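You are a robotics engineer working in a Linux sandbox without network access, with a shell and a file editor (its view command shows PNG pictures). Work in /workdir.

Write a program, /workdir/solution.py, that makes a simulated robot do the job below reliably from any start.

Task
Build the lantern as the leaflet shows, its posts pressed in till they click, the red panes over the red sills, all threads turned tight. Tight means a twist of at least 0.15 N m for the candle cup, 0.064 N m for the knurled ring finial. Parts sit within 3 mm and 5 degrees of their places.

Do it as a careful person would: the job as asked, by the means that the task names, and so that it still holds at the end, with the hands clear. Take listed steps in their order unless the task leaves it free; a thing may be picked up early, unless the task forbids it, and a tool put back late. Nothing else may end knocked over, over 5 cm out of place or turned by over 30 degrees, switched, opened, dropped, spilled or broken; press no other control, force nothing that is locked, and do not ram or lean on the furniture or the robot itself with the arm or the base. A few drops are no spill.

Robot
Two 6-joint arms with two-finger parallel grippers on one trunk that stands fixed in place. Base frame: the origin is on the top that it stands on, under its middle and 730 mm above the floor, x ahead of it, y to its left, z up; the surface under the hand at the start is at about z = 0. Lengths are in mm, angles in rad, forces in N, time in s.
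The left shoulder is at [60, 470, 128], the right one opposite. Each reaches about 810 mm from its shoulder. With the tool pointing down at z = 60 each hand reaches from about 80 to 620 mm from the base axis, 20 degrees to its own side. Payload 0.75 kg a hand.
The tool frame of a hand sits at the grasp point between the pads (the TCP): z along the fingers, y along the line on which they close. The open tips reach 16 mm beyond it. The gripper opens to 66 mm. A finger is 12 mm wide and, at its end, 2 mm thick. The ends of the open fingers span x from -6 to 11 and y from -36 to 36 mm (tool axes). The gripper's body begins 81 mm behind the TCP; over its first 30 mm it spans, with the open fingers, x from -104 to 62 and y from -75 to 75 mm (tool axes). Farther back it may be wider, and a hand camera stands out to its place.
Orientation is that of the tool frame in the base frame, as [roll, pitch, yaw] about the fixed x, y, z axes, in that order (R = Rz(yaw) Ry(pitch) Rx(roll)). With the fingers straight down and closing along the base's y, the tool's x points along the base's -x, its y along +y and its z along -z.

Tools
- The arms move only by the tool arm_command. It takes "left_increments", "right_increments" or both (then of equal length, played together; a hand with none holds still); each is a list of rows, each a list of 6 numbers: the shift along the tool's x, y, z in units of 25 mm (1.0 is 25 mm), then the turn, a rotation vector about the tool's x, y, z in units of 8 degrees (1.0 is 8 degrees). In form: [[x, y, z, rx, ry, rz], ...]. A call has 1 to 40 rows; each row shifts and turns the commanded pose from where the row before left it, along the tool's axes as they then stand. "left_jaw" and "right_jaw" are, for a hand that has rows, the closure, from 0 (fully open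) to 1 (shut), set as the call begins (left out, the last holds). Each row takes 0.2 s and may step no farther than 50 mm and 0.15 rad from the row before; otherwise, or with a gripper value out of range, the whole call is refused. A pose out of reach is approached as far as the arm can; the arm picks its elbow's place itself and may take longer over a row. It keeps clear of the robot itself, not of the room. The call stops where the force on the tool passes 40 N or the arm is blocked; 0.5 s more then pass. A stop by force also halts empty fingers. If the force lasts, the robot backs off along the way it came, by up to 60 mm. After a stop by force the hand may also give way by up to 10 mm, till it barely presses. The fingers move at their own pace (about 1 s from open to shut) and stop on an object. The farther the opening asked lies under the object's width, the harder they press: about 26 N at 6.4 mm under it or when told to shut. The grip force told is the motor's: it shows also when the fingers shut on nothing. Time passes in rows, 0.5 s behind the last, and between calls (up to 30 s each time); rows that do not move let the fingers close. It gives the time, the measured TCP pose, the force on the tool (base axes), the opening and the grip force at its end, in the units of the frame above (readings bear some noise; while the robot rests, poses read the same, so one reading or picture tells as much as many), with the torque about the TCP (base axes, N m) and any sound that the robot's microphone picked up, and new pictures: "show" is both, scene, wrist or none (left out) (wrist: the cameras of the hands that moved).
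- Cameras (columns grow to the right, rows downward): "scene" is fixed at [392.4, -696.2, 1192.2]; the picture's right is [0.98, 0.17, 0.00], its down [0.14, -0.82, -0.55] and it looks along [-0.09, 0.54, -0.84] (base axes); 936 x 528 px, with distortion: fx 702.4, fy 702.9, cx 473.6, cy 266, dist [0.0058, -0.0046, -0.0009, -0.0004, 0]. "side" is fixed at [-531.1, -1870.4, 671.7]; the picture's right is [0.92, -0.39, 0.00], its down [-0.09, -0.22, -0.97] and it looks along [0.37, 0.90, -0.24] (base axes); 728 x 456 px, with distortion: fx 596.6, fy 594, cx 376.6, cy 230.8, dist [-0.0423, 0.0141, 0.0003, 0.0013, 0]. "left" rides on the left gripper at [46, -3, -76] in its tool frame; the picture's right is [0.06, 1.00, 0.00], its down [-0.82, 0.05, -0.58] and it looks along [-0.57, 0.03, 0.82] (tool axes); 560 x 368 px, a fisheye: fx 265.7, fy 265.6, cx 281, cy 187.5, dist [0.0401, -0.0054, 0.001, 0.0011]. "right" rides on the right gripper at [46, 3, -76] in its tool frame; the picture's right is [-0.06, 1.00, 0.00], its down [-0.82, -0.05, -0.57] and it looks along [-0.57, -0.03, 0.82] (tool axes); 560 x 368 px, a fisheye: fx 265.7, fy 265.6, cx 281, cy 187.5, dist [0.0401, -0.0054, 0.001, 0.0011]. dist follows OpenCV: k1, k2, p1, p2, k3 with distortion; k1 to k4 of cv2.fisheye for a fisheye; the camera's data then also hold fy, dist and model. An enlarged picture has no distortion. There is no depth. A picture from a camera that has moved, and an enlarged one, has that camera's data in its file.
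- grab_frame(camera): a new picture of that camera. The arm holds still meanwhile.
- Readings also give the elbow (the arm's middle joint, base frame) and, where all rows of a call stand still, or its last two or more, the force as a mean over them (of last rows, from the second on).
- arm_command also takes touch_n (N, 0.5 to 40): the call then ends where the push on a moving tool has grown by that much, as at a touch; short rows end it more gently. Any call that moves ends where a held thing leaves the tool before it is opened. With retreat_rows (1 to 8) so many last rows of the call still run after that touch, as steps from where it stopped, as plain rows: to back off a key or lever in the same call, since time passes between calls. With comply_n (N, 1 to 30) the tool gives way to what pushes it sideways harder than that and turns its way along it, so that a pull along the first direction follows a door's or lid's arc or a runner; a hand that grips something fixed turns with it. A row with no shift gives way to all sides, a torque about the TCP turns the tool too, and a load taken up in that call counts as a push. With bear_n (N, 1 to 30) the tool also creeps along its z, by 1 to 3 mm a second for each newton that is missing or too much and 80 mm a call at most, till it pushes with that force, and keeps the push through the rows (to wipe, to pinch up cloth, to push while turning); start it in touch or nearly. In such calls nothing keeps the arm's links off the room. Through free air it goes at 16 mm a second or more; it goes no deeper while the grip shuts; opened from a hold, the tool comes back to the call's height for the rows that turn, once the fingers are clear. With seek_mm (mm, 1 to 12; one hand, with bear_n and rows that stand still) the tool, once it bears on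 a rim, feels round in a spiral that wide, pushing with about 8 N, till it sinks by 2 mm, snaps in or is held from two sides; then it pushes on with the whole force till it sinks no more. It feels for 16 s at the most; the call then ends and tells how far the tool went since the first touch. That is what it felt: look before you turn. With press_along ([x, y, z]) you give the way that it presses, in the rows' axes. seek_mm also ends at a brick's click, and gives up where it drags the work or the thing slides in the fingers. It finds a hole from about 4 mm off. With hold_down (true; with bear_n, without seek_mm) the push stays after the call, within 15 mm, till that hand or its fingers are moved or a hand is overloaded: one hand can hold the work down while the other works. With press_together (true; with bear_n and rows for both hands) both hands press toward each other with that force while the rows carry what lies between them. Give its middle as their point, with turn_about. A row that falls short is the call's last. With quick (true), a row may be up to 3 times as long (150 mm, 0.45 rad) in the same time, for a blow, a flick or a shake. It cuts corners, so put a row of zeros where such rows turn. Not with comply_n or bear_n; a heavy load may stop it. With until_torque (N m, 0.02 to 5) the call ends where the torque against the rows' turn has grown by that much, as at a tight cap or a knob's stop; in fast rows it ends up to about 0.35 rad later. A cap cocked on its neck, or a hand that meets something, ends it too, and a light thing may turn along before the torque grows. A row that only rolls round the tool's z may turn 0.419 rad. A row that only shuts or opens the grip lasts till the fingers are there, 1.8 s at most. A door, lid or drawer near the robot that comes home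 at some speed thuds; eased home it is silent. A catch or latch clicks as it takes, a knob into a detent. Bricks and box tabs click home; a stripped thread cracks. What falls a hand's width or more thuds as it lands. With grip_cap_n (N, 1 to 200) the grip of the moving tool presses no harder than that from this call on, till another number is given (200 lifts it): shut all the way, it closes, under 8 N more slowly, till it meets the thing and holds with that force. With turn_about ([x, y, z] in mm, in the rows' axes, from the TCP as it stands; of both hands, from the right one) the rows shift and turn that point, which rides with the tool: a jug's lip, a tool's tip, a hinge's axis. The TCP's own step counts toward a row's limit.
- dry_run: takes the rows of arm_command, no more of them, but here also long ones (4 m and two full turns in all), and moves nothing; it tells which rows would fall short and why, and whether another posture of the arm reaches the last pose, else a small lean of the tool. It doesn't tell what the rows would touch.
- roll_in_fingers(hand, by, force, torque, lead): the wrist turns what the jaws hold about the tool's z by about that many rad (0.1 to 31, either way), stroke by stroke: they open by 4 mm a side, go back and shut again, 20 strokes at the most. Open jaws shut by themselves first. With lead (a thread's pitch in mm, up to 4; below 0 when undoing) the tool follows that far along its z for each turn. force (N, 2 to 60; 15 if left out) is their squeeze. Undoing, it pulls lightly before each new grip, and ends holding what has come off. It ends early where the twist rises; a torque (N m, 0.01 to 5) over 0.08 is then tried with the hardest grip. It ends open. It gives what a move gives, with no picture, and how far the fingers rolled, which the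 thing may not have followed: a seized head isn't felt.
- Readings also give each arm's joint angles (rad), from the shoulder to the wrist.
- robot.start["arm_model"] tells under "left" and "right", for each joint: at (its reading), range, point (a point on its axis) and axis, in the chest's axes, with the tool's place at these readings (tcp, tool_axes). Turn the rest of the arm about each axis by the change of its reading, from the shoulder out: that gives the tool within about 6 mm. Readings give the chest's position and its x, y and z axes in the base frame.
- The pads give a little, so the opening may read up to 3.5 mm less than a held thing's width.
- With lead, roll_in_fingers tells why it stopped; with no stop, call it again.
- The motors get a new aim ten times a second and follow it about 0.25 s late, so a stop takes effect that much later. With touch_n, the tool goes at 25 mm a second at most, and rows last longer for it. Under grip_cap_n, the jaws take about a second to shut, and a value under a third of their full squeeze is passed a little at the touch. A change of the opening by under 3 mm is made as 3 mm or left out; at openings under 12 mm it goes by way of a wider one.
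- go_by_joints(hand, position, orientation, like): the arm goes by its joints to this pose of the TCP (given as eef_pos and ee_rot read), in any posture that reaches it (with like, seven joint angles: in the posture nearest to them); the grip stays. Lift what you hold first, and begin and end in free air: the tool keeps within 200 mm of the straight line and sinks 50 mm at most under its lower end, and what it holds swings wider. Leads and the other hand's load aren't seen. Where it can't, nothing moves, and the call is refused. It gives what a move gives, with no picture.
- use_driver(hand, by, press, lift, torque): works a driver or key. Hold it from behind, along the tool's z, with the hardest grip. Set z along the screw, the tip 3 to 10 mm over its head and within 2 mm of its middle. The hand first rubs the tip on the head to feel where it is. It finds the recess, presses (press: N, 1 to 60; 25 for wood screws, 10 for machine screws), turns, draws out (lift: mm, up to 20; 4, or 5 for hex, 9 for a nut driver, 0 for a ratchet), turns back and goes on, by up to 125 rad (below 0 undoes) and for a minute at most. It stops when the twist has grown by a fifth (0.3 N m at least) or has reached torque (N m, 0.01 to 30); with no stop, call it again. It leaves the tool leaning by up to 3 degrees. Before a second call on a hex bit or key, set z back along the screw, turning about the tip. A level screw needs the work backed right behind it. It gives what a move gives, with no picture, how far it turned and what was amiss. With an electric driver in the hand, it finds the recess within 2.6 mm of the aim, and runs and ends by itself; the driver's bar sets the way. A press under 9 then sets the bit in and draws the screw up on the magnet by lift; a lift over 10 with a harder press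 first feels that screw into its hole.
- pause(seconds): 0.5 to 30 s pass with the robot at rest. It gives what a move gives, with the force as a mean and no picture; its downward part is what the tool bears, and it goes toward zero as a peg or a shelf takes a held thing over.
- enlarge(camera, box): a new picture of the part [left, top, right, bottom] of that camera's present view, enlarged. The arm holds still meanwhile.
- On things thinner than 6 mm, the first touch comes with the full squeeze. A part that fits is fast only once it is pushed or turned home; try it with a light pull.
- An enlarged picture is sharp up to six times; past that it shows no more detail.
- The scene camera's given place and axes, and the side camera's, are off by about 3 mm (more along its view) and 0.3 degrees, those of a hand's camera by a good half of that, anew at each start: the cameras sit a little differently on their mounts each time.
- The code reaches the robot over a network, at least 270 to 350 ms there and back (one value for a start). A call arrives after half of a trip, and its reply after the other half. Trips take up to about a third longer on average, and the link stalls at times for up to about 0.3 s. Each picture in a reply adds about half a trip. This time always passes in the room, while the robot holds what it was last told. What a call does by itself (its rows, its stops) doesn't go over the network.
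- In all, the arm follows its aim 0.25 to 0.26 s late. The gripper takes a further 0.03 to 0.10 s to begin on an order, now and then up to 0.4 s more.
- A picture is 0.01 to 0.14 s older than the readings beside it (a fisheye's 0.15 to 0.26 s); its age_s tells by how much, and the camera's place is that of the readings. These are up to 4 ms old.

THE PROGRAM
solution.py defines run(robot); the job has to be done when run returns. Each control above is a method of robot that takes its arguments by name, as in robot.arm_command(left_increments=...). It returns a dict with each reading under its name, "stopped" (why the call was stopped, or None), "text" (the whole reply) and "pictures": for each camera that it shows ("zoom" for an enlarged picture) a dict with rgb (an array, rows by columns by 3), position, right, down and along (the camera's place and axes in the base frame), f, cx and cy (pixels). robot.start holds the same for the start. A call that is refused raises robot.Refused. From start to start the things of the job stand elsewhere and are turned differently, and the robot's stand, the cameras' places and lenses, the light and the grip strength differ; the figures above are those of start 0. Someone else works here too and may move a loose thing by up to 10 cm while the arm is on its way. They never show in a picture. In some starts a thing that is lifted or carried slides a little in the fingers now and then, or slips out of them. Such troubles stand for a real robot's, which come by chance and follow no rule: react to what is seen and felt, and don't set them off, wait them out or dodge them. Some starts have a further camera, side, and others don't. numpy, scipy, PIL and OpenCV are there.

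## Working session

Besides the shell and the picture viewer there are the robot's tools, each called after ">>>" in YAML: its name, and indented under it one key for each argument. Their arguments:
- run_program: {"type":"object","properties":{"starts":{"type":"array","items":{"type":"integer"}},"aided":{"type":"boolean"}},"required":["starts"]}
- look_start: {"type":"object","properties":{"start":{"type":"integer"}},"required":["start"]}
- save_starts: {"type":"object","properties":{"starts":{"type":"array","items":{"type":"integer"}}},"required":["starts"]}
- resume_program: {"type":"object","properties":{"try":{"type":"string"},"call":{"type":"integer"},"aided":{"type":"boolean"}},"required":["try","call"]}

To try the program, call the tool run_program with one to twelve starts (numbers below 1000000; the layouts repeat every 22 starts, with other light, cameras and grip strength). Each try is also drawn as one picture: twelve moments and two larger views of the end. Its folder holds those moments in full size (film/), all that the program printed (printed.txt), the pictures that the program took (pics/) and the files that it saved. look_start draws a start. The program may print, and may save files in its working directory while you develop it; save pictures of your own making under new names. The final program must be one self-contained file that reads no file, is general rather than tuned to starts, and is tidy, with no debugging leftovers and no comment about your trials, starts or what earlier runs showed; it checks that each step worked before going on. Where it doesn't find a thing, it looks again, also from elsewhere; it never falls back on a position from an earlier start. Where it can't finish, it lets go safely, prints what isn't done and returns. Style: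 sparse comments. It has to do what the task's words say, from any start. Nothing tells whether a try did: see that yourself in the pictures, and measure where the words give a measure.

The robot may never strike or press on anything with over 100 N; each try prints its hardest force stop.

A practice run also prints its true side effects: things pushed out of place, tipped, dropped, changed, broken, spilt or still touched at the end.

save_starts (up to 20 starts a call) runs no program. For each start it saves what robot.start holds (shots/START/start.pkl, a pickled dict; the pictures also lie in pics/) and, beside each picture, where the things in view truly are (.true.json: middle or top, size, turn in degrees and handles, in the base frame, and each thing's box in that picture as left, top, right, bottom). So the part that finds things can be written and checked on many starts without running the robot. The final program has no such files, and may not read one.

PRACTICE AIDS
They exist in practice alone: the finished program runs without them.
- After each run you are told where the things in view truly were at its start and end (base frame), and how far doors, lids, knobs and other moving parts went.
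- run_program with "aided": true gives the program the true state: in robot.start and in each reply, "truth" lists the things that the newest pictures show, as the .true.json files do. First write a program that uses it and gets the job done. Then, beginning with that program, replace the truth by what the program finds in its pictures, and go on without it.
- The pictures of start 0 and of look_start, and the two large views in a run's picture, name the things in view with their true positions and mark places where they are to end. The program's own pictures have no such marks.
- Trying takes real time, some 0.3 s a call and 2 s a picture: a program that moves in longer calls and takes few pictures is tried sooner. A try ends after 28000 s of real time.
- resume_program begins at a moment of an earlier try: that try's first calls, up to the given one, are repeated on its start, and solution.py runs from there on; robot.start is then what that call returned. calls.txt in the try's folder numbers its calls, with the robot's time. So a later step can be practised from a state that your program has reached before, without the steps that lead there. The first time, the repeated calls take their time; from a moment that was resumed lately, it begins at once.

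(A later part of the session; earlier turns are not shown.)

```bash
cd /workdir && ls && wc -l src/*.py && cat src/a_core.py src/b_view.py src/c_fit.py
```

```text
cal1.py
cal2.py
cal3.py
cal4.py
cal5.py
dev.py
devtools.py
exp1.py
exp10.py
exp11.py
exp12.py
exp2.py
exp3.py
exp4.py
exp5.py
exp6.py
exp7.py
exp8.py
exp9.py
lg.py
m_base.py
m_parts.py
m_parts2.py
mk.sh
mont.py
o1.txt
o2.txt
old
pics
rec.py
runs
runv.py
shots
sim.py
solution.py
src
start0
t1.py
t2.py
t3.py
t4.py
t5.py
t6.py
t7.py
t8.py
tab.py
v
   98 src/a_core.py
   64 src/b_view.py
  264 src/c_fit.py
  143 src/d_parts.py
  262 src/e_arm.py
   44 src/f_kinds.py
  231 src/g_bench.py
  102 src/h_find.py
  225 src/i_hands.py
  266 src/j_job.py
 1699 total
import cv2
import numpy as np
from scipy.spatial import ConvexHull
from scipy.spatial.transform import Rotation

DEG = np.pi / 180
EX, EY, EZ = np.eye(3)


class Trouble(Exception):
    """A step did not go as planned."""


# ---------------------------------------------------------------- geometry

def norm(v):
    return np.linalg.norm(v, axis=-1)


def unit(v):
    return np.asarray(v, float) / np.maximum(norm(v), 1e-12)[..., None]


def rot(v):
    v = np.array(v, float)
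    return Rotation.from_rotvec(v.reshape(-1, 3)).as_matrix().reshape(v.shape + (3,))


def rotvec(R):
    return Rotation.from_matrix(np.array(R).reshape(-1, 3, 3)).as_rotvec().reshape(R.shape[:-1])


def rx(a):
    return rot(np.multiply.outer(a, EX))


def ry(a):
    return rot(np.multiply.outer(a, EY))


def rz(a):
    return rot(np.multiply.outer(a, EZ))


def pose(R=np.eye(3), p=(0, 0, 0)):
    T = np.zeros(np.broadcast_shapes(np.shape(R)[:-2], np.shape(p)[:-1]) + (4, 4))
    T[..., :3, :3], T[..., :3, 3], T[..., 3, 3] = R, p, 1
    return T


def shift(p):
    return pose(p=p)


def inv(T):
    R = T[..., :3, :3].swapaxes(-1, -2)
    return pose(R, -(R @ T[..., :3, 3:])[..., 0])


def apply(T, P):
    """Points P carried by pose T; many poses give one set of points each."""
    P = np.asarray(P, float)
    return P @ T[..., :3, :3].swapaxes(-1, -2) + (T[..., None, :3, 3] if P.ndim > 1 else T[..., :3, 3])


def gap(A, B):
    """Shift and turn, in base axes, that take pose A to pose B."""
    turn = rotvec(B[..., :3, :3] @ A[..., :3, :3].swapaxes(-1, -2))
    return np.concatenate([B[..., :3, 3] - A[..., :3, 3], turn], -1)


def moved(T, d):
    return pose(rot(d[..., 3:]) @ T[..., :3, :3], T[..., :3, 3] + d[..., :3])


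def wrap(a, period=2 * np.pi):
    return (a + period / 2) % period - period / 2


def heading(v):
    return np.arctan2(v[..., 1], v[..., 0])


def polar(r, a, z=0.0):
    return np.stack(np.broadcast_arrays(r * np.cos(a), r * np.sin(a), z), -1).astype(float)


def around(n):
    return np.arange(n) * 2 * np.pi / n


def grid(*axes):
    return np.stack(np.meshgrid(*axes, indexing='ij'), -1).reshape(-1, len(axes)).astype(float)


def down(yaw=0.0, lean=0.0):
    """Tool axes with the fingers down; the camera looks toward yaw, and lean tips the fingers that way."""
    return rz(yaw) @ ry(np.pi - lean)


# ---------------------------------------------------------------- pictures

class View:
    """One picture and its camera; T is the camera's pose in the base frame."""

    def __init__(self, data):
        self.rgb = data['rgb']
        self.size = np.array(self.rgb.shape[1::-1])
        self.f = np.array([data['f'], data.get('fy', data['f'])])
        self.c = np.array([data['cx'], data['cy']])
        self.kind, self.dist = data.get('model'), np.array(data.get('dist', ()), float)
        axes = np.array([data['right'], data['down'], data['along']], float).T
        self.T = pose(rot(rotvec(axes)), data['position'])
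        self.blockers, self.cache = [], {}

    def pixels(self, C):
        z = np.maximum(C[..., 2:], 1e-3)
        xy = C[..., :2] / z
        if self.kind == 'fisheye':
            r = np.maximum(np.linalg.norm(C[..., :2], axis=-1, keepdims=True), 1e-9)
            t = np.minimum(np.arctan2(r, C[..., 2:]), 1.7)
            xy = C[..., :2] / r * t * np.polyval(np.r_[self.dist[::-1], 1], t * t)
        elif self.kind:
            k1, k2, p1, p2, k3 = self.dist
            x, y = np.moveaxis(np.clip(xy, -1.3, 1.3), -1, 0)
            r2 = x * x + y * y
            g = r2 * (k1 + r2 * (k2 + r2 * k3))
            xy = xy + np.stack([x * g + 2 * p1 * x * y + p2 * (r2 + 2 * x * x),
                                y * g + 2 * p2 * x * y + p1 * (r2 + 2 * y * y)], -1)
        return xy * self.f + self.c

    def project(self, P):
        return self.pixels(apply(inv(self.T), P))

    def rays(self, uv):
        uv = np.asarray(uv, float)
        flat = uv.reshape(-1, 1, 2)
        K = np.array([[self.f[0], 0, self.c[0]], [0, self.f[1], self.c[1]], [0, 0, 1]])
        if self.kind == 'fisheye':
            xy = cv2.fisheye.undistortPoints(flat, K, self.dist)
        else:
            xy = cv2.undistortPoints(flat, K, self.dist if self.kind else None)
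        d = np.c_[xy.reshape(-1, 2), np.ones(len(flat))] @ self.T[:3, :3].T
        return unit(d).reshape(uv.shape[:-1] + (3,))

    def on_plane(self, uv, z):
        d = self.rays(uv)
        return self.T[:3, 3] + d * ((z - self.T[2, 3]) / d[..., 2:])

    def inside(self, uv, margin=0):
        return ((uv >= margin) & (uv <= self.size - 1 - margin)).all(-1)

    def scale(self, p):
        """Pixels to the millimetre at point p."""
        C = apply(inv(self.T), p)
        return self.f[0] / max(np.linalg.norm(C) if self.kind == 'fisheye' else C[2], 1)

    def box(self, points, margin=4):
        uv = self.project(points)
        lo = np.clip(uv.min(0) - margin, 0, self.size - 24)
        hi = np.clip(uv.max(0) + margin, lo + 24, self.size)
        return [int(v) for v in np.r_[lo, hi]]


# ---------------------------------------------------------------- edge models

def polygon(r, n, z=0.0, turn=0.0, at=(0, 0, 0)):
    return polar(r, turn + around(n), z) + at


def rectangle(x, y, z=0.0):
    return np.array([[x, y, z], [-x, y, z], [-x, -y, z], [x, -y, z]], float)


class Shape:
    """Edges that show in pictures, round walls that show as outlines, and convex solids that hide things."""

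    def __init__(self):
        self.lines, self.walls, self.tubes, self.solids = [], [], [], []

    def line(self, a, b, weight=1.0):
        self.lines.append(np.r_[a, b, weight])

    def loop(self, points, weight=1.0):
        for a, b in zip(points, np.roll(points, -1, 0)):
            self.line(a, b, weight)

    def circle(self, r, z, weight=1.0, at=(0, 0, 0)):
        self.loop(polygon(r * 1.002, 40, z, at=at), weight)

    def solid(self, points):
        self.solids.append(ConvexHull(points))

    def prism(self, low, high, top=1.0, sides=1.0, foot=0.0):
        self.solid(np.vstack([low, high]))
        for points, weight in ((high, top), (low, foot)):
            if weight:
                self.loop(points, weight)
        for a, b in zip(low, high) if sides else ():
            self.line(a, b, sides)

    def wall(self, profile, weight=1.0, solid=True, at=(0, 0, 0)):
        """A smooth round wall through the points (r, z), about an axis along z."""
        r, z = np.array(profile, float).T
        slope = np.gradient(r, z)
        for i in range(len(r) - 1 if weight else 0):
            self.walls.append([r[i], z[i], slope[i], r[i + 1], z[i + 1], slope[i + 1], weight, at[0], at[1]])
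        if solid:
            self.solid(np.vstack([polygon(a, 14, b, at=at) for a, b in profile]))

    def tube(self, points, r, weight=1.0):
        self.tubes += [np.r_[a, b, weight, r] for a, b in zip(points[:-1], points[1:])]

    def done(self, spacing=8):
        self.lines, self.walls = np.reshape(self.lines, (-1, 7)), np.reshape(self.walls, (-1, 9))
        self.tubes = np.reshape(self.tubes, (-1, 8))
        planes = [h.equations[np.unique(h.equations.round(3) + 0.0, axis=0, return_index=True)[1]] for h in self.solids]
        self.planes = np.vstack(planes).astype(np.float32)
        self.starts = np.cumsum([0] + [len(p) for p in planes[:-1]])
        self.corners = np.vstack([h.points[h.vertices] for h in self.solids])
        self.low, self.high = self.corners.min(0), self.corners.max(0)
        self.middle = (self.low + self.high) / 2
        P = np.vstack([np.linspace(a, np.linspace(b, c, int(2 * norm(c - b) / spacing) + 2),
                                   int(2 * max(norm(b - a), norm(c - a)) / spacing) + 2).reshape(-1, 3)
                       for h in self.solids for a, b, c in h.points[h.simplices]])
        P = P[np.argsort(-norm(P - self.middle))]
        self.points = P[np.unique(np.round(P / spacing), axis=0, return_index=True)[1]]
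        return self

    def distance(self, P, cap):
        """How far each point lies outside, as far as that is less than cap."""
        d = np.maximum(self.low - P, P - self.high).max(1)
        near = d < cap
        heights = P[near].astype(np.float32) @ self.planes[:, :3].T + self.planes[:, 3]
        d[near] = np.maximum(np.maximum.reduceat(heights, self.starts, 1).min(1), d[near])
        return d

    def segments(self, eye):
        r0, z0, s0, r1, z1, s1, weight, x, y = self.walls.T
        ex, ey, at = eye[0] - x, eye[1] - y, np.c_[x, y, 0 * x]
        c0, c1 = ((r + s * (eye[2] - z)) / np.maximum(np.hypot(ex, ey), 1e-6) for r, z, s in ((r0, z0, s0), (r1, z1, s1)))
        weight = weight * (np.maximum(np.abs(c0), np.abs(c1)) < 0.98)
        A, B = self.tubes[:, :3], self.tubes[:, 3:6]
        aside = unit(np.cross(B - A, eye - (A + B) / 2)) * self.tubes[:, 7:]
        out = [self.lines]
        for side in (-1, 1):
            a0, a1 = (np.arctan2(ey, ex) + side * np.arccos(np.clip(c, -1, 1)) for c in (c0, c1))
            out.append(np.c_[polar(r0, a0, z0) + at, polar(r1, a1, z1) + at, weight])
            out.append(np.c_[A + side * aside, B + side * aside, self.tubes[:, 6]])
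        return np.vstack(out)

    def hides(self, eye, P, margin=-0.25):
        ray = np.where(np.abs(P - eye) < 1e-9, 1e-9, P - eye)
        a, b = (self.low - 3 - eye) / ray, (self.high + 3 - eye) / ray
        hidden = np.maximum(np.minimum(a, b).max(1), 0) < np.minimum(np.maximum(a, b).min(1), 1)
        if hidden.any():
            near, far = (X.astype(np.float32) @ self.planes[:, :3].T + (self.planes[:, 3] - np.float32(margin))
                         for X in (P[hidden], eye))
            t = near / np.where(near == far, np.float32(1e-6), near - far)
            enter = np.maximum.reduceat(np.where(near > 0, np.where(far > 0, 2, t), 0), self.starts, 1)
            hidden[hidden] = (enter < np.minimum.reduceat(np.where(far > 0, t, 1), self.starts, 1)).any(1)
        return hidden


def outline(view, shape, T, others=(), step=5.0, bare=False):
    """Visible edge points of a shape at pose T: points, directions (both in base axes) and weights."""
    eye = view.T[:3, 3]
    S = shape.segments(apply(inv(T), eye))
    S = S[S[:, 6] > 0]
    A, B = apply(T, S[:, :3]), apply(T, S[:, 3:6])
    a, b = view.project(A), view.project(B)
    ends = np.r_[0, np.cumsum(np.minimum(np.linalg.norm(b - a, axis=1), 1500))]
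    at = np.arange(0.5 * step, ends[-1], step)
    index = np.searchsorted(ends, at) - 1
    t = (at - ends[index]) / np.maximum(np.diff(ends)[index], 1e-9)
    D = (B - A)[index]
    P, weight = A[index] + D * t[:, None], S[index, 6]
    keep = apply(inv(view.T), P)[:, 2] > 10
    blockers = [(shape, T, -0.25)] + [(s, U, -0.25) for s, U in others if s is not shape or U is not T]
    if not bare:
        keep &= view.inside(view.project(P), 4)
        blockers += [(s, view.T @ U, margin) for s, U, margin in view.blockers]
    for s, U, margin in blockers:
        if keep.any():
            R, p = U[:3, :3], U[:3, 3]
            keep[keep] = ~s.hides((eye - p) @ R, (P[keep] - p) @ R, margin)
    return P[keep], unit(D[keep]), weight[keep]


def smooth(view, blur):
    if ('smooth', blur) not in view.cache:
        view.cache['smooth', blur] = cv2.GaussianBlur(np.log(view.rgb.astype(np.float32) + 40), (0, 0), blur)
    return view.cache['smooth', blur]


def edge_maps(view, spread):
    """How clearly an edge of each of 8 directions passes within some pixels of each pixel."""
    if ('maps', spread) not in view.cache:
        image = smooth(view, 1.0)
        gx, gy = (cv2.Sobel(image, cv2.CV_32F, i, 1 - i) / 8 for i in (1, 0))
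        xx, yy, xy = (cv2.GaussianBlur(v.sum(2), (0, 0), 0.8) for v in (gx * gx, gy * gy, gx * gy))
        size, angle = np.sqrt(np.hypot(xx - yy, 2 * xy)), np.arctan2(2 * xy, xx - yy)
        clear = size ** 2 / (size ** 2 + (0.03 + 2 * np.median(size)) ** 2)
        disc = cv2.getStructuringElement(cv2.MORPH_ELLIPSE, (2 * int(spread * 0.6) + 1,) * 2)
        maps = np.array([cv2.GaussianBlur(cv2.dilate(clear * np.maximum(np.cos(angle - k * np.pi / 4), 0) ** 2, disc),
                                          (0, 0), 0.5 * spread) for k in range(8)], np.float32)
        view.cache['maps', spread] = maps - 0.7 * maps.mean(0)
    return view.cache['maps', spread]


def normals(view, P, D):
    uv = view.project(P)
    along = unit(view.project(P + 0.2 * D) - uv)
    return uv, along, along[..., ::-1] * [-1, 1]


def match(view, P, D, weight, motions, spread):
    """Scores many rigid motions of a set of edge points."""
    maps = edge_maps(view, spread)
    normal = normals(view, P, D)[2]
    bins = np.round(np.arctan2(normal[:, 1], normal[:, 0]) * 8 / np.pi).astype(int) % 8
    M = (inv(view.T) @ motions).astype(np.float32)
    uv = view.pixels(np.einsum('hij,nj->hni', M[:, :3, :3], P.astype(np.float32), optimize=True) + M[:, None, :3, 3])
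    u, v = np.moveaxis(np.clip(np.rint(uv), 0, view.size - 1).astype(int), -1, 0)
    return (maps[bins, v, u] * view.inside(uv, 2)) @ weight


def edge_candidates(view, uv, along, normal, reach, count=5):
    """Offsets and clearness of the strongest edges across each model edge."""
    blur = 0.7 if reach < 9 else 1.0 if reach < 20 else 1.6
    d = np.arange(-np.ceil(reach) - 2, np.ceil(reach) + 3)
    grid = uv[:, None] + normal[:, None] * d[:, None]
    profile = sum(cv2.remap(smooth(view, blur), (grid + s * blur * along[:, None]).astype(np.float32), None,
                            cv2.INTER_CUBIC, borderMode=cv2.BORDER_REPLICATE) for s in (-3, -1.5, 0, 1.5, 3)) / 5
    g = np.linalg.norm(profile[:, 2:] - profile[:, :-2], axis=2) * blur
    a, b, c = g[:, :-2], g[:, 1:-1], g[:, 2:]
    offset = d[2:-2] + np.clip(0.5 * (a - c) / np.minimum(a - 2 * b + c, -1e-9), -0.5, 0.5)
    floor = 0.02 + 2 * np.percentile(g, 30)
    clear = b * b / (b * b + floor ** 2) * (b >= a) * (b > c) * (0.4 + 0.6 * b / (b.max(1, keepdims=True) + 1e-9))
    best = np.argsort(-clear, 1)[:, :count]
    return np.take_along_axis(offset, best, 1), np.take_along_axis(clear, best, 1)


def motion(frame, x):
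    """Rigid motions from shifts and turns along a frame's axes."""
    return frame @ pose(rot(x[..., 3:]), x[..., :3]) @ inv(frame)


class Fit:
    """Moves a rigid group of things, [(shape, pose)], till its edges lie on those of the pictures.

    sigma, six spreads or their covariance, says how far it may be off along and about the axes of frame."""

    def __init__(self, views, things, frame, sigma, others=(), search=True, reach=9, x=(0,) * 6, polish=True):
        self.views, self.things, self.frame, self.others = views, things, frame, list(others)
        self.prior = np.linalg.inv(np.diag(np.square(sigma) + 1e-12) if np.ndim(sigma) == 1 else sigma)
        self.x, self.info = np.array(x, float), np.zeros((6, 6))
        self.match = self.score = self.proof = self.count = 0
        if search:
            self.search()
        for reach, width in ((reach, 0.35 * reach), (5, 1.3), (3, 0.8)) if polish else ():
            self.refine(reach, width)
        self.M = motion(frame, self.x)
        self.T = self.M @ things[0][1]
        self.cov = np.linalg.inv(self.info + self.prior)

    def samples(self, view, step):
        M = motion(self.frame, self.x)
        things = [(s, M @ T) for s, T in self.things]
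        parts = [outline(view, s, T, things + self.others, step) for s, T in things]
        return [np.concatenate(v) for v in zip(*parts)]

    def slopes(self, view, P, normal):
        """Pixels across each edge for each unit of the six motions."""
        uv = view.project(P)
        g = np.stack([((view.project(P + 0.1 * e) - uv) * normal).sum(1) / 0.1 for e in np.eye(3)], 1)
        R = self.frame[:3, :3]
        return np.c_[g @ R, np.cross(P - self.frame[:3, 3] - R @ self.x[:3], g) @ R]

    def search(self, tries=1500):
        rng = np.random.default_rng(0)
        sets = []
        for view in self.views:
            P, D, w = self.samples(view, 6)
            if len(P) > 8:
                pick = rng.permutation(len(P))[:max(90, 260 // len(self.views))]
                sets.append((view, P[pick], D[pick], w[pick], self.slopes(view, P[pick], normals(view, P[pick], D[pick])[2])))
        if not sets:
            return
        J = np.vstack([s[4] for s in sets])
        H = J.T @ J / len(J)
        X, cov = np.zeros((1, 6)), 1.7 * np.linalg.inv(self.prior)
        spread = np.sqrt(np.trace(H @ cov))
        for tolerance in [t for t in (16, 10, 6, 4) if t < 0.6 * spread] + [2.5, 2.5]:
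            X = np.vstack([X, X[rng.integers(len(X), size=tries)] + rng.normal(size=(tries, 6)) @ np.linalg.cholesky(cov).T])
            M = motion(self.frame, X)
            score = sum(match(v, P, D, w, M, tolerance) for v, P, D, w, _ in sets) / sum(s[3].sum() for s in sets)
            order = np.argsort(0.004 * (X @ self.prior * X).sum(1) - score)
            X, self.match = X[order[:25]], score[order[0]]
            cov = np.linalg.inv(H / (0.3 * tolerance) ** 2 + 4 * self.prior)
        self.x = X[0]

    def refine(self, reach, width):
        rows = []
        for view in self.views:
            P, D, w = self.samples(view, 5)
            if len(P):
                uv, along, normal = normals(view, P, D)
                rows.append((self.slopes(view, P, normal), w, heading(normal)) + edge_candidates(view, uv, along, normal, reach))
        if not rows:
            return
        J, w, slant, offset, clear = (np.concatenate(v) for v in zip(*rows))
        dx = np.zeros(6)
        for s in np.geomspace(width, 0.55 * width, 7):
            near = clear * np.exp(-0.5 * ((offset - (J @ dx)[:, None]) / s) ** 2) + 1e-12
            found = near.sum(1)
            k = w * found / (found + 0.12) / (s * s * 12)
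            self.info = (J * k[:, None]).T @ J
            target = (near * offset).sum(1) / found
            dx = np.linalg.solve(self.info + self.prior, (k * target) @ J - self.prior @ self.x)
        self.x = self.x + dx
        near = clear * np.exp(-0.5 * ((offset - (J @ dx)[:, None]) / 1.0) ** 2)
        met = np.minimum(1.5 * near.max(1), 1)
        self.score, self.count = met @ w / w.sum(), len(w)
        sectors = w[:, None] * np.cos(slant[:, None] - around(6) / 2) ** 8
        self.proof = (met @ sectors / (sectors.sum(0) + 2)).min()
```

```bash
cd /workdir && cat src/d_parts.py src/e_arm.py src/f_kinds.py
```

```text
# ---------------------------------------------------------------- the kit's parts (mm)

BOARD_TOP = 10.0
POST_CIRCLE, SOCKET_FLOOR, SOCKET_TOP, SILL_TOP, STUD_TOP = 68.0, 8.0, 21.0, 23.8, 16.4
SILL_CIRCLE = POST_CIRCLE * np.cos(30 * DEG)
POST_FOOT, POST_LENGTH, POST_SHOULDER = 9.7, 125.0, 116.0
PANE_HALF, PANE_HEIGHT = 29.0, 100.0
DOME_PLATE, DOME_NECK, DOME_STUD = 7.0, 85.0, 93.0
CUP_FOOT, RING_SEAT, DOME_SEAT = 8.8, 125.7, 127.7
POST_HOLES = [(x, y) for y in (165, 225, 285) for x in (-50, -115)]
PANE_SLOTS = [(x, y) for y in (-200, -290) for x in (60, -15, -90)]
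POST_RACK, PANE_RACK = (-82.5, 225, 57.5, 85, 12), (-15, -245, 95, 85, 20)


def board_shape():
    s = Shape()
    s.prism(rectangle(165, 410, -BOARD_TOP), rectangle(165, 410), 0.5, 0, 0.2)
    s.loop(rectangle(161, 406))
    for x, y, dx, dy, h in (POST_RACK, PANE_RACK):
        s.prism(rectangle(dx, dy) + [x, y, 0], rectangle(dx, dy, h) + [x, y, 0], 1, 0.5, 0.3)
    return s.done(500)


def base_shape():
    s = Shape()
    s.prism(polygon(89.5, 6), polygon(89.5, 6, 4), 1, 0, 0.4)
    s.prism(polygon(83.2, 6, 4), polygon(83.2, 6, SOCKET_FLOOR), 0.4, 0, 0)
    for k in range(6):
        at = polar(POST_CIRCLE, k * 60 * DEG)
        corners = [polygon(r, 6, z, 30 * DEG, at) for r in (13.36, 8.24) for z in (SOCKET_FLOOR, SOCKET_TOP)]
        s.loop(corners[1])
        s.loop(corners[3], 1.5)
        for j in range(6):
            s.solid(np.vstack([c[[j - 1, j]] for c in corners]))
            s.line(corners[0][j], corners[1][j], 0.4)
        T = pose(rz((k * 60 + 30) * DEG)) @ shift(EX * SILL_CIRCLE)
        s.prism(apply(T, rectangle(4.85, 22.4, SOCKET_FLOOR)), apply(T, rectangle(4.85, 22.4, SILL_TOP)), 1, 0, 0)
    s.wall([(3, SOCKET_FLOOR), (3, STUD_TOP - 1)])
    s.circle(2, STUD_TOP)
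    return s.done(500)


def post_shape():
    s = Shape()
    s.prism(polygon(7.9, 6, 0, 30 * DEG), polygon(7.9, 6, 12, 30 * DEG), 0, 0.5, 0.5)
    s.wall([(10.5, 12), (10.5, 13.5)], 0)
    s.circle(10.5, 13.5, 1.5)
    s.wall([(4.6, 13.5), (4.6, 110)], 0)
    s.wall([(3, POST_SHOULDER), (3, 121)])
    s.wall([(3, 121), (0.8, POST_LENGTH)])
    for k in range(6):
        T = pose(rz((k * 60 + 30) * DEG))

        def pair(x, y, z):
            return [apply(T @ pose(rz(-side * 30 * DEG)), [x, side * y, z]) for side in (-1, 1)]
        low, high, top = pair(9.18, 1.56, 13.5), pair(9.18, 1.56, 109.6), pair(9.2, 2.95, POST_SHOULDER)
        ridge, tip = apply(T, [[9.67, 0, 13.5], [9.67, 0, POST_SHOULDER]]), apply(T, [5.9, 0, POST_SHOULDER])
        s.solid(np.vstack([low, high, top, ridge, tip, pair(4.6, 1.56, 13.5), pair(4.6, 1.56, 109.6)]))
        s.line(*ridge, 0.5)
        for a, b, c in zip(low, high, top):
            s.line(a, b)
            s.line(b, c)
        s.loop([ridge[1], top[0], tip, top[1]], 1.5)
    return s.done()


def pane_shape():
    s = Shape()
    s.prism(rectangle(1, PANE_HALF), rectangle(1, PANE_HALF, PANE_HEIGHT), 1, 1, 1)
    return s.done()


def ring_shape():
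    s = Shape()
    for k in range(6):
        at = polar(POST_CIRCLE, k * 60 * DEG)
        s.wall([(9.8, 0), (9.8, 9)], 0.5, at=at)
        s.circle(3.75, 9, 2, at)
        T = pose(rz((k * 60 + 30) * DEG))
        s.solid(apply(T, [[x, y * x * 0.577, z] for x in (53.25, 64.6) for y in (-1, 1) for z in (0, 9)]))
        for z, weight in ((9, 1), (0, 0.4)):
            arc = polar(9.8, (k * 60 + np.linspace(-85, 85, 14)) * DEG, z) + at
            for a, b in zip(arc[:-1], arc[1:]):
                s.line(a, b, weight)
            for x in (53.25, 64.6):
                s.line(apply(T, [x, -25, z]), apply(T, [x, 25, z]), weight)
    return s.done()


def dome_shape():
    s = Shape()
    s.prism(polygon(74, 6, DOME_PLATE), polygon(74, 6, 9.6), 1, 0, 0.7)
    s.wall([(47, 9.6), (49.6, 20), (51, 29), (47.7, 38), (41.3, 48), (27.2, 58), (14.3, 65.5)], 0.6)
    s.wall([(11.9, 68), (11.9, DOME_NECK)])
    s.wall([(3, DOME_NECK), (3, DOME_STUD - 1)])
    for r, z, weight in ((47.3, 9.6, 0.4), (38.85, 50.4, 0.6), (14.3, 65.5, 0.6), (11.9, 68, 0.6),
                         (11.9, DOME_NECK, 1.5), (2, DOME_STUD, 1.5)):
        s.circle(r, z, weight)
    return s.done()


def cup_shape():
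    s = Shape()
    for r, z, weight in ((22.2, 30, 1.5), (19.9, 30, 1.5), (22.2, 12.8, 0.7), (11.1, 0, 0.4)):
        s.circle(r, z, weight)
    s.wall([(22.2, 12.8), (22.2, 30)], 0.7, solid=False)
    s.wall([(11.1, 0), (11.1, 12.8)], 0.5)
    s.wall([(22.2, 12.8), (22.2, 14)], 0)
    corners = [polygon(r, 12, z) for r in (22.2, 20.7) for z in (12.8, 30)]
    for j in range(12):
        s.solid(np.vstack([c[[j - 1, j]] for c in corners]))
    return s.done()


def candle_shape(body=1.0):
    s = Shape()
    s.wall([(18, 2), (18, 44.5)], body)
    s.wall([(16, 0), (18, 2)], 0)
    s.wall([(18, 44.5), (16.5, 45.7)], 0)
    for r, z, weight in ((17.8, 45, 1), (18, 2, 0.5), (16, 0, 0.7)):
        s.circle(r, z, weight * body)
    s.tube([EZ * 46.5, EZ * 52], 0.7, 1 - body)
    return s.done()


def finial_shape():
    s = Shape()
    s.wall([(12.1, 0), (12.1, 13.2)])
    s.wall([(12.1, 13.2), (4, 17)], 0)
    for r, z in ((12.1, 0), (12.1, 13.2), (3.7, 0)):
        s.circle(r, z)
    a = np.linspace(-60, 240, 25) * DEG
    loop = np.c_[11.2 * np.cos(a), 0 * a, 28 + 11.2 * np.sin(a)]
    s.tube(loop, 2.4)
    for ends in zip(loop[:-3:3], loop[3::3]):
        s.solid(np.vstack([p + 1.6 * np.r_[np.eye(3), -np.eye(3)] for p in ends]))
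    return s.done()


BOARD, BASE, POST, PANE, RING = board_shape(), base_shape(), post_shape(), pane_shape(), ring_shape()
DOME, CUP, CANDLE, WICK, FINIAL = dome_shape(), cup_shape(), candle_shape(), candle_shape(0), finial_shape()


# ---------------------------------------------------------------- the arms

JAW, FINGER_TIP, PAD = 66.0, 16.0, np.array([2.5, 0, 11.0])
JOINT_LOW = np.array([-2.6, -0.9, 0.3, -2.3, 0.25, -2.9])
JOINT_HIGH = np.array([2.6, 1.33, 2.65, 2.3, 2.1, 2.9])
JOINT_PLAY = np.array([[0, 3], [-1, 13], [-3, 10], [0, 3], [0, 5], [0, 5]]) * 1e-3  # middle and half width
JOINT_JITTER = np.array([1.2, 2.5, 2.5, 2, 2.5, 3]) * 1e-3
JOINT_GIVE = 1 / np.array([100, 265, 260, 40, 120, 20]) * 1e-3  # rad per N mm
SUBSETS = grid(*[(0, 1)] * 6)


def finger_shape(side):
    s = Shape()
    cuts = [[(x, side * (0.075 * (FINGER_TIP - z) + y), z) for x in xs for y in (0, thick)] for z, xs, thick in (
        (FINGER_TIP, (-3.5, 8.5), 2), (-30, (-17, 18), 17), (-40, (-20, 21), 20), (-45, (-22, 26), 20),
        (-53, (-24, 27.5), 20), (-62, (-22, 22), 20), (-82, (-18, 20), 20))]
    s.solid(np.vstack(cuts[:3]))
    s.solid(np.vstack(cuts[2:]))
    return s.done()


def blocks_shape(spacing, *blocks):
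    s = Shape()
    for block in blocks:
        s.solid(grid(*block) if len(block) == 3 else block)
    return s.done(spacing)


FINGERS = finger_shape(1), finger_shape(-1)
PALM = blocks_shape(18, ((-27, 27), (-78, 78), (-110, -79)), ((27, 63), (-12, 12), (-96, -66)),
                    ((-105, -27), (-32, 32), (-136, -81)), ((-36, 30), (-36, 36), (-232, -110)))
FOREARM = blocks_shape(40, ((-30, 30), (-42, 42), (-25, 300)))
UPPER_ARM = blocks_shape(45, np.vstack([rectangle(28, 38, 60), grid((-84, 30), (-40, 40), (265, 330))]))
ARM_SHAPES = [UPPER_ARM, FOREARM, PALM, *FINGERS]


class Chain:
    """Kinematics of one arm: waist, shoulder, elbow and a wrist of three joints."""

    def __init__(self, model, chest):
        self.shoulder, elbow, wrist = apply(chest, np.array(model['point'])[[1, 3, 5]])
        self.upper, self.fore = norm(elbow - self.shoulder), norm(wrist - elbow)
        self.hand = norm(apply(chest, model['tcp']) - wrist)

    def frames(self, q):
        waist = rz(q[..., 0])
        upper = pose(waist @ ry(q[..., 1]), self.shoulder)
        fore = upper @ pose(ry(q[..., 2]), EZ * self.upper)
        wrist = pose(rz(q[..., 3]) @ ry(q[..., 4]) @ rz(q[..., 5]), EZ * self.fore)
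        return upper, fore, fore @ wrist @ shift(EZ * self.hand)

    def fk(self, q):
        return self.frames(q)[2]

    def ik(self, T):
        d = T[..., :3, 3] - self.hand * T[..., :3, 2] - self.shoulder
        a, b, c = self.upper, self.fore, norm(d)
        bend = np.arccos(np.clip((c * c - a * a - b * b) / (2 * a * b), -1, 1))
        lift = np.arccos(d[..., 2] / c) - np.arctan2(b * np.sin(bend), a + b * np.cos(bend))
        W = (rz(heading(d)) @ ry(lift + bend)).swapaxes(-1, -2) @ T[..., :3, :3]
        return np.stack([heading(d), lift, bend, heading(W[..., 2]), np.arccos(np.clip(W[..., 2, 2], -1, 1)),
                         np.arctan2(W[..., 2, 1], -W[..., 2, 0])], -1)

    def jacobian(self, q):
        return gap(self.fk(q), self.fk(q + 1e-5 * np.eye(6))).T / 1e-5


def within_limits(q, slack=0.0):
    return ((q > JOINT_LOW - slack) & (q < JOINT_HIGH + slack)).all(-1)


class Arm:
    """One arm. It learns where it truly is from its camera, and how far its joints trail their aims."""

    ERRORS = np.array([0.03, 0.015, 0.015, 0.05, 0.02, 0.06, 7, 7, 1.5, 2, 2, 2, 0.004, 0.004, 0.004])

    def __init__(self, robot, name):
        self.robot, self.name, start = robot, name, robot.start
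        self.chain = Chain(start['arm_model'][name], pose(np.array(start['chest axes']).T, start['chest position']))
        self.foot, self.heard = shift(self.chain.shoulder * [1, 1, 0]), set()
        self.read(start)
        self.aim, self.play, self.play_doubt = self.q.copy(), JOINT_PLAY.copy(), np.eye(2) * np.full((6, 1, 1), 0.003 ** 2)
        self.lens = View(start['pictures'][name])
        self.mount = inv(self.chain.fk(self.q)) @ self.lens.T
        self.errors, self.doubt, self.sightings = np.zeros(15), np.diag(self.ERRORS ** 2), []
        self.bias, self.held, self.hold = np.eye(4), None, None

    def read(self, reply):
        self.reply = reply
        self.heard.update(str(reply.get('heard')).replace(',', ' ').split())
        T = pose(Rotation.from_euler('xyz', reply[self.name + '_ee_rot']).as_matrix(), reply[self.name + '_eef_pos'])
        self.q, self.opening = self.chain.ik(T), reply[self.name + '_grip_width']

    def frames(self, q=None):
        q = self.q if q is None else q
        return [self.bias @ shift(self.errors[6:9]) @ T for T in self.chain.frames(q + self.errors[:6])]

    def tool(self, q=None):
        return self.frames(q)[2]

    def solve(self, T):
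        return self.chain.ik(inv(self.bias @ shift(self.errors[6:9])) @ T) - self.errors[:6]

    def parts(self, q=None, opening=None):
        upper, fore, tool = self.frames(q)
        half = EY * (self.opening if opening is None else opening) / 2
        return list(zip(ARM_SHAPES, (upper, fore, tool, tool @ shift(half), tool @ shift(-half))))

    def bulk(self, q=None):
        return self.parts(q) + ([(self.held.shape, self.tool(q) @ self.hold)] if self.held else [])

    def camera_on_tool(self):
        return pose(rot(self.errors[12:]), self.errors[9:12]) @ self.mount

    def camera_tool(self, q, errors):
        """The tool's pose as it would follow from its camera's, for a set of errors."""
        T = shift(errors[..., 6:9]) @ self.chain.fk(q + errors[..., :6])
        return T @ pose(rot(errors[..., 12:]), errors[..., 9:12])

    def slopes(self, q):
        T = self.camera_tool(q, self.errors)
        nudged = self.camera_tool(q[..., None, :], self.errors + 1e-5 * np.eye(15))
        return T, gap(T[..., None, :, :], nudged).swapaxes(-1, -2) / 1e-5

    def spread(self):
        """How far the camera may be from where it is thought to be."""
        J = self.slopes(self.q)[1]
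        return np.sqrt(np.diag(J @ self.doubt @ J.T) + np.repeat([1.2, 0.005], 3) ** 2)

    def learn(self, camera, info):
        """Takes in a measured pose of the camera."""
        cov = np.linalg.inv(info + np.diag(np.repeat([50, 0.3], 3) ** -2.0)) + np.diag(np.repeat([0.5, 0.002], 3) ** 2)
        alike = [s for s in self.sightings if np.abs(s[0] - self.q).max() < 0.08]
        self.sightings = [s for s in self.sightings if all(s is not a for a in alike[1:])]
        self.sightings.append((self.q, camera @ inv(self.mount), np.linalg.inv(cov)))
        q, seen, W = (np.array(v) for v in zip(*self.sightings))
        for _ in range(4):
            T, J = self.slopes(q)
            e = gap(T, seen)
            trust = 1 / (1 + np.einsum('ni,nij,nj->n', e, W, e) / 30)
            JW = J.swapaxes(1, 2) @ W * trust[:, None, None]
            self.doubt = np.linalg.inv((JW @ J).sum(0) + np.diag(self.ERRORS ** -2))
            self.errors = self.errors + self.doubt @ ((JW @ e[..., None]).sum(0)[:, 0] - self.errors / self.ERRORS ** 2)
        self.bias = camera @ inv(self.camera_tool(self.q, self.errors) @ self.mount)

    def steps(self, path, pace):
        """A path of joint angles, from here on, cut into even steps of about pace millimetres."""
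        path = np.vstack([self.q, path])
        fine = np.vstack([path[:1]] + [np.linspace(a, b, 9)[1:] for a, b in zip(path[:-1], path[1:])])
        T = self.chain.fk(fine)
        d = gap(T[:-1], T[1:])
        size = np.max([norm(d[:, :3]), 300 * norm(d[:, 3:]), 200 * np.abs(np.diff(fine, axis=0)).max(1)], 0)
        along = np.r_[0, np.cumsum(size + 1e-9)]
        at = np.linspace(0, along[-1], int(along[-1] / pace) + 2)
        return np.stack([np.interp(at, along, v) for v in fine.T], 1)

    def send(self, aims, jaw=None, **options):
        """Gives the arm a row of aims; tells whether it went through them all."""
        aims = [*aims, aims[-1], aims[-1]]
        if jaw is not None:
            options[self.name + '_jaw'] = float(np.clip(1 - jaw / JAW, 0, 1))
        while aims:
            turn = self.chain.fk(np.array([self.aim, aims[0]]))
            d = gap(*turn)
            count = int(max(norm(d[:3]) / 45, norm(d[3:]) / 0.14)) + 1
            aims[:1] = np.linspace(self.aim, aims[0], count + 1)[1:]
            T = self.chain.fk(np.array([self.aim] + aims[:40]))
            D = inv(T[:-1]) @ T[1:]
            rows = np.c_[D[:, :3, 3] / 25, rotvec(D[:, :3, :3]) / (8 * DEG)]
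            fits = (norm(rows[:, :3]) < 1.9) & (norm(rows[:, 3:]) * 8 * DEG < 0.145)
            count = len(rows) if fits.all() else int(np.argmin(fits))
            self.read(self.robot.arm_command(**{self.name + '_increments': rows[:count].tolist()}, **options))
            self.aim, aims = aims[count - 1], aims[count:]
            if self.reply['stopped'] or 'out of reach' in self.reply['text']:
                self.aim = self.q.copy()
                return False
        return True

    def lead(self, q, way):
        """How far each aim has to lie ahead of its joint to move it one way (1) or the other (-1)."""
        reach = norm((self.chain.fk(q)[..., :3, 3] - self.chain.shoulder)[..., :2])
        weight = np.multiply.outer(np.maximum(reach - 280, 0), [0, 4e-5, 0, 0, 0, 0])
        return self.play[:, 0] - weight + way * (self.play[:, 1] + weight)

    def learn_play(self, before, way):
        gone = self.q - before
        miss = self.aim - self.q - self.lead(self.q, way)
        stuck = way * gone < 0.001
        miss = np.clip(miss + 0.002 * way * stuck, -0.03, 0.03)
        drift = np.minimum(0.0004 + 0.02 * np.abs(gone).max(), 0.005)
        P = self.play_doubt + np.diag([drift, 0.25 * drift]) ** 2
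        h = np.c_[np.ones(6), way] * ((np.abs(way) == 1) & (~stuck | (way * miss > 0)))[:, None]
        Ph = np.einsum('jab,jb->ja', P, h)
        gain = Ph / ((Ph * h).sum(1) + JOINT_JITTER ** 2)[:, None]
        self.play = np.maximum(self.play + gain * miss[:, None], [-1, 0.001])
        self.play_doubt = P - gain[:, :, None] * Ph[:, None, :]

    def follow(self, path, pace=26, push=None, **options):
        """Moves along a path of joint angles, each aim led by its joint's play; push is a force to end with."""
        Q, before, ways = self.steps(path, pace), self.q, [np.zeros(6)]
        for step in np.diff(Q, axis=0):
            ways.append(np.clip(ways[-1] + step / 0.002, -1, 1))
        aims = Q + self.lead(Q, np.array(ways[1:2] + ways[1:]))
        if push is not None:
            load = JOINT_GIVE * (push @ self.chain.jacobian(Q[-1])[:3])
            load += self.lead(Q[-1], np.clip(load / 0.004, -1, 1))
            aims = np.vstack([aims, np.linspace(aims[-1], Q[-1] + load, int(norm(push) / 3) + 2)[1:]])
        done = self.send(aims, **options)
        if done and push is None:
            self.learn_play(before, ways[-1])
        return done

    def nudge(self, change, learn=True):
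        """Turns some joints a little, while the aims of the others rest within their play."""
        before, way = self.q, np.sign(change)
        taut = before + self.lead(before, 0.6 * way)
        done = self.send(np.linspace(taut, before + change + self.lead(before, way), int(np.abs(change).max() / 0.008) + 3))
        if done and learn:
            self.learn_play(before, way)
        return done

    def settle(self, T, point=PAD, above=0.0, within=(0.7, 1.8, 0.7 * DEG), tries=7):
        """Creeps up on pose T, by as few joints as will do; within: across, in height, in angle at a point of the tool.

        With above, it stays that much higher, at a place from which the shoulder alone lowers it through T."""
        for attempt in range(tries + 1):
            here = self.tool() @ shift(point)
            J = gap(here, self.tool(self.q + 1e-5 * np.eye(6)) @ shift(point)).T / 1e-5
            W = np.diag(1 / np.repeat(within, (2, 1, 3)))
            e = gap(here, T @ shift(point))
            if above:
                W[:2, 2] = -J[:2, 1] / J[2, 1] / within[0]
                e = e + J[:, 1] / J[2, 1] * above
            A, e = W @ J * SUBSETS[:, None], W @ e
            changes = np.linalg.pinv(A) @ e * SUBSETS
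            left = norm(np.einsum('sij,sj->si', A, changes) - e) ** 2 + 0.5 * ((A * JOINT_JITTER) ** 2).sum((1, 2))
            if np.abs(e).max() < 1 or left.argmin() == 0:
                return True
            if attempt == tries or not self.nudge(changes[left.argmin()]):
                return False

    def dip(self, depth):
        """Lowers the tool by the shoulder alone, so that it keeps its place across."""
        return self.nudge(np.eye(6)[1] * depth / -self.chain.jacobian(self.q)[2, 1], learn=False)

    def line(self, T):
        """Joint angles along the straight way to pose T."""
        here = self.tool()
        d = gap(here, T)
        count = int(max(norm(d[:3]) / 10, norm(d[3:]) / 0.05)) + 1
        Q = self.solve(moved(here, np.linspace(0, 1, count + 1)[1:, None] * d))
        if not within_limits(Q, 0.12).all() or np.abs(np.diff(np.vstack([self.q, Q]), axis=0)).max() > 0.6:
            raise Trouble('the %s arm cannot reach there' % self.name)
        return Q

    def slide(self, T, pace=12, **options):
        return self.follow(self.line(T), pace, **options)

    def grip(self, opening, force=200):
        self.send([self.aim], jaw=opening, grip_cap_n=force)


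# ---------------------------------------------------------------- how each kind of part is gripped

UNFIT = 100.0


class Kind:
    """A kind of part. grips: (width, yaws, contacts, cost), where cost(lean, contact) rates a grip for placing."""

    def __init__(self, shape, turns, rests, *grips):
        self.shape, self.turns, self.grips = shape, pose(rz(around(turns))), []
        self.rests = [rz(yaw * DEG) @ rx(tilt * DEG) for tilt in rests
                      for yaw in range(0, 360 if tilt % 180 else 360 // turns, 15)]
        for width, yaws, contacts, cost in grips:
            for yaw, lean in grid(yaws, range(-170, 181, 10)):
                for contact in contacts:
                    G = pose(down(yaw * DEG, lean * DEG), contact) @ shift(-PAD)
                    P, half = apply(inv(G), shape.points), EY * (width / 2 + 1)
                    if PALM.distance(P, 9).min() > 6 and min(FINGERS[0].distance(P - half, 9).min(),
                                                             FINGERS[1].distance(P + half, 9).min()) > 0:
                        self.grips.append((G, width, cost(lean, contact)))


def prefer(value, best, low, high, rate):
    return rate * abs(value - best) if low <= value <= high else UNFIT


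def on_axis(*heights):
    return [(0, 0, z) for z in heights]


POSTS = Kind(POST, 6, (0, 90), (18.4, [30], on_axis(102, 80, 56, 32),
                                lambda lean, at: prefer(lean, 20, 0, 60, 0.1) + prefer(at[2], 102, 50, 110, 0.05)))
PANES = Kind(PANE, 2, (0,), (2, [90], [(0, y, z) for y in (-12, 0, 12) for z in (91, 50, 15)],
                             lambda lean, at: prefer(lean, 10, -60, 60, 0.03) + prefer(at[2], 91, 80, 100, 0) + abs(at[1]) / 12),
             (58, [0], on_axis(90, 50, 15), lambda lean, at: 4 + prefer(lean, 20, -60, 70, 0.03) + prefer(at[2], 90, 80, 100, 0)))
CUPS = Kind(CUP, 24, (0, 46, 180), (44.4, [0], on_axis(22), lambda lean, at: prefer(lean, 10, -40, 50, 0.05)))
CANDLES = Kind(CANDLE, 24, (0, 90, 180), (36, [0], on_axis(32, 12),
                                          lambda lean, at: prefer(lean, 20, -60, 70, 0.04) + prefer(at[2], 32, 30, 40, 0)))
RINGS = Kind(RING, 6, (0,), (11.35, [0], [(0, SILL_CIRCLE, 6.5)], lambda lean, at: prefer(lean, 10, -40, 50, 0.05)),
             (11.35, [0], [(0, -SILL_CIRCLE, 6.5)], lambda lean, at: prefer(lean, 10, -40, 50, 0.05)))
DOMES = Kind(DOME, 6, (0, 8), (23.8, [0, 20, 40], on_axis(77), lambda lean, at: prefer(lean, 25, -30, 80, 0.04)))
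FINIALS = Kind(FINIAL, 2, (0, 102), (24.2, range(0, 180, 30), on_axis(8), lambda lean, at: prefer(lean, 45, -30, 95, 0.03)))
```

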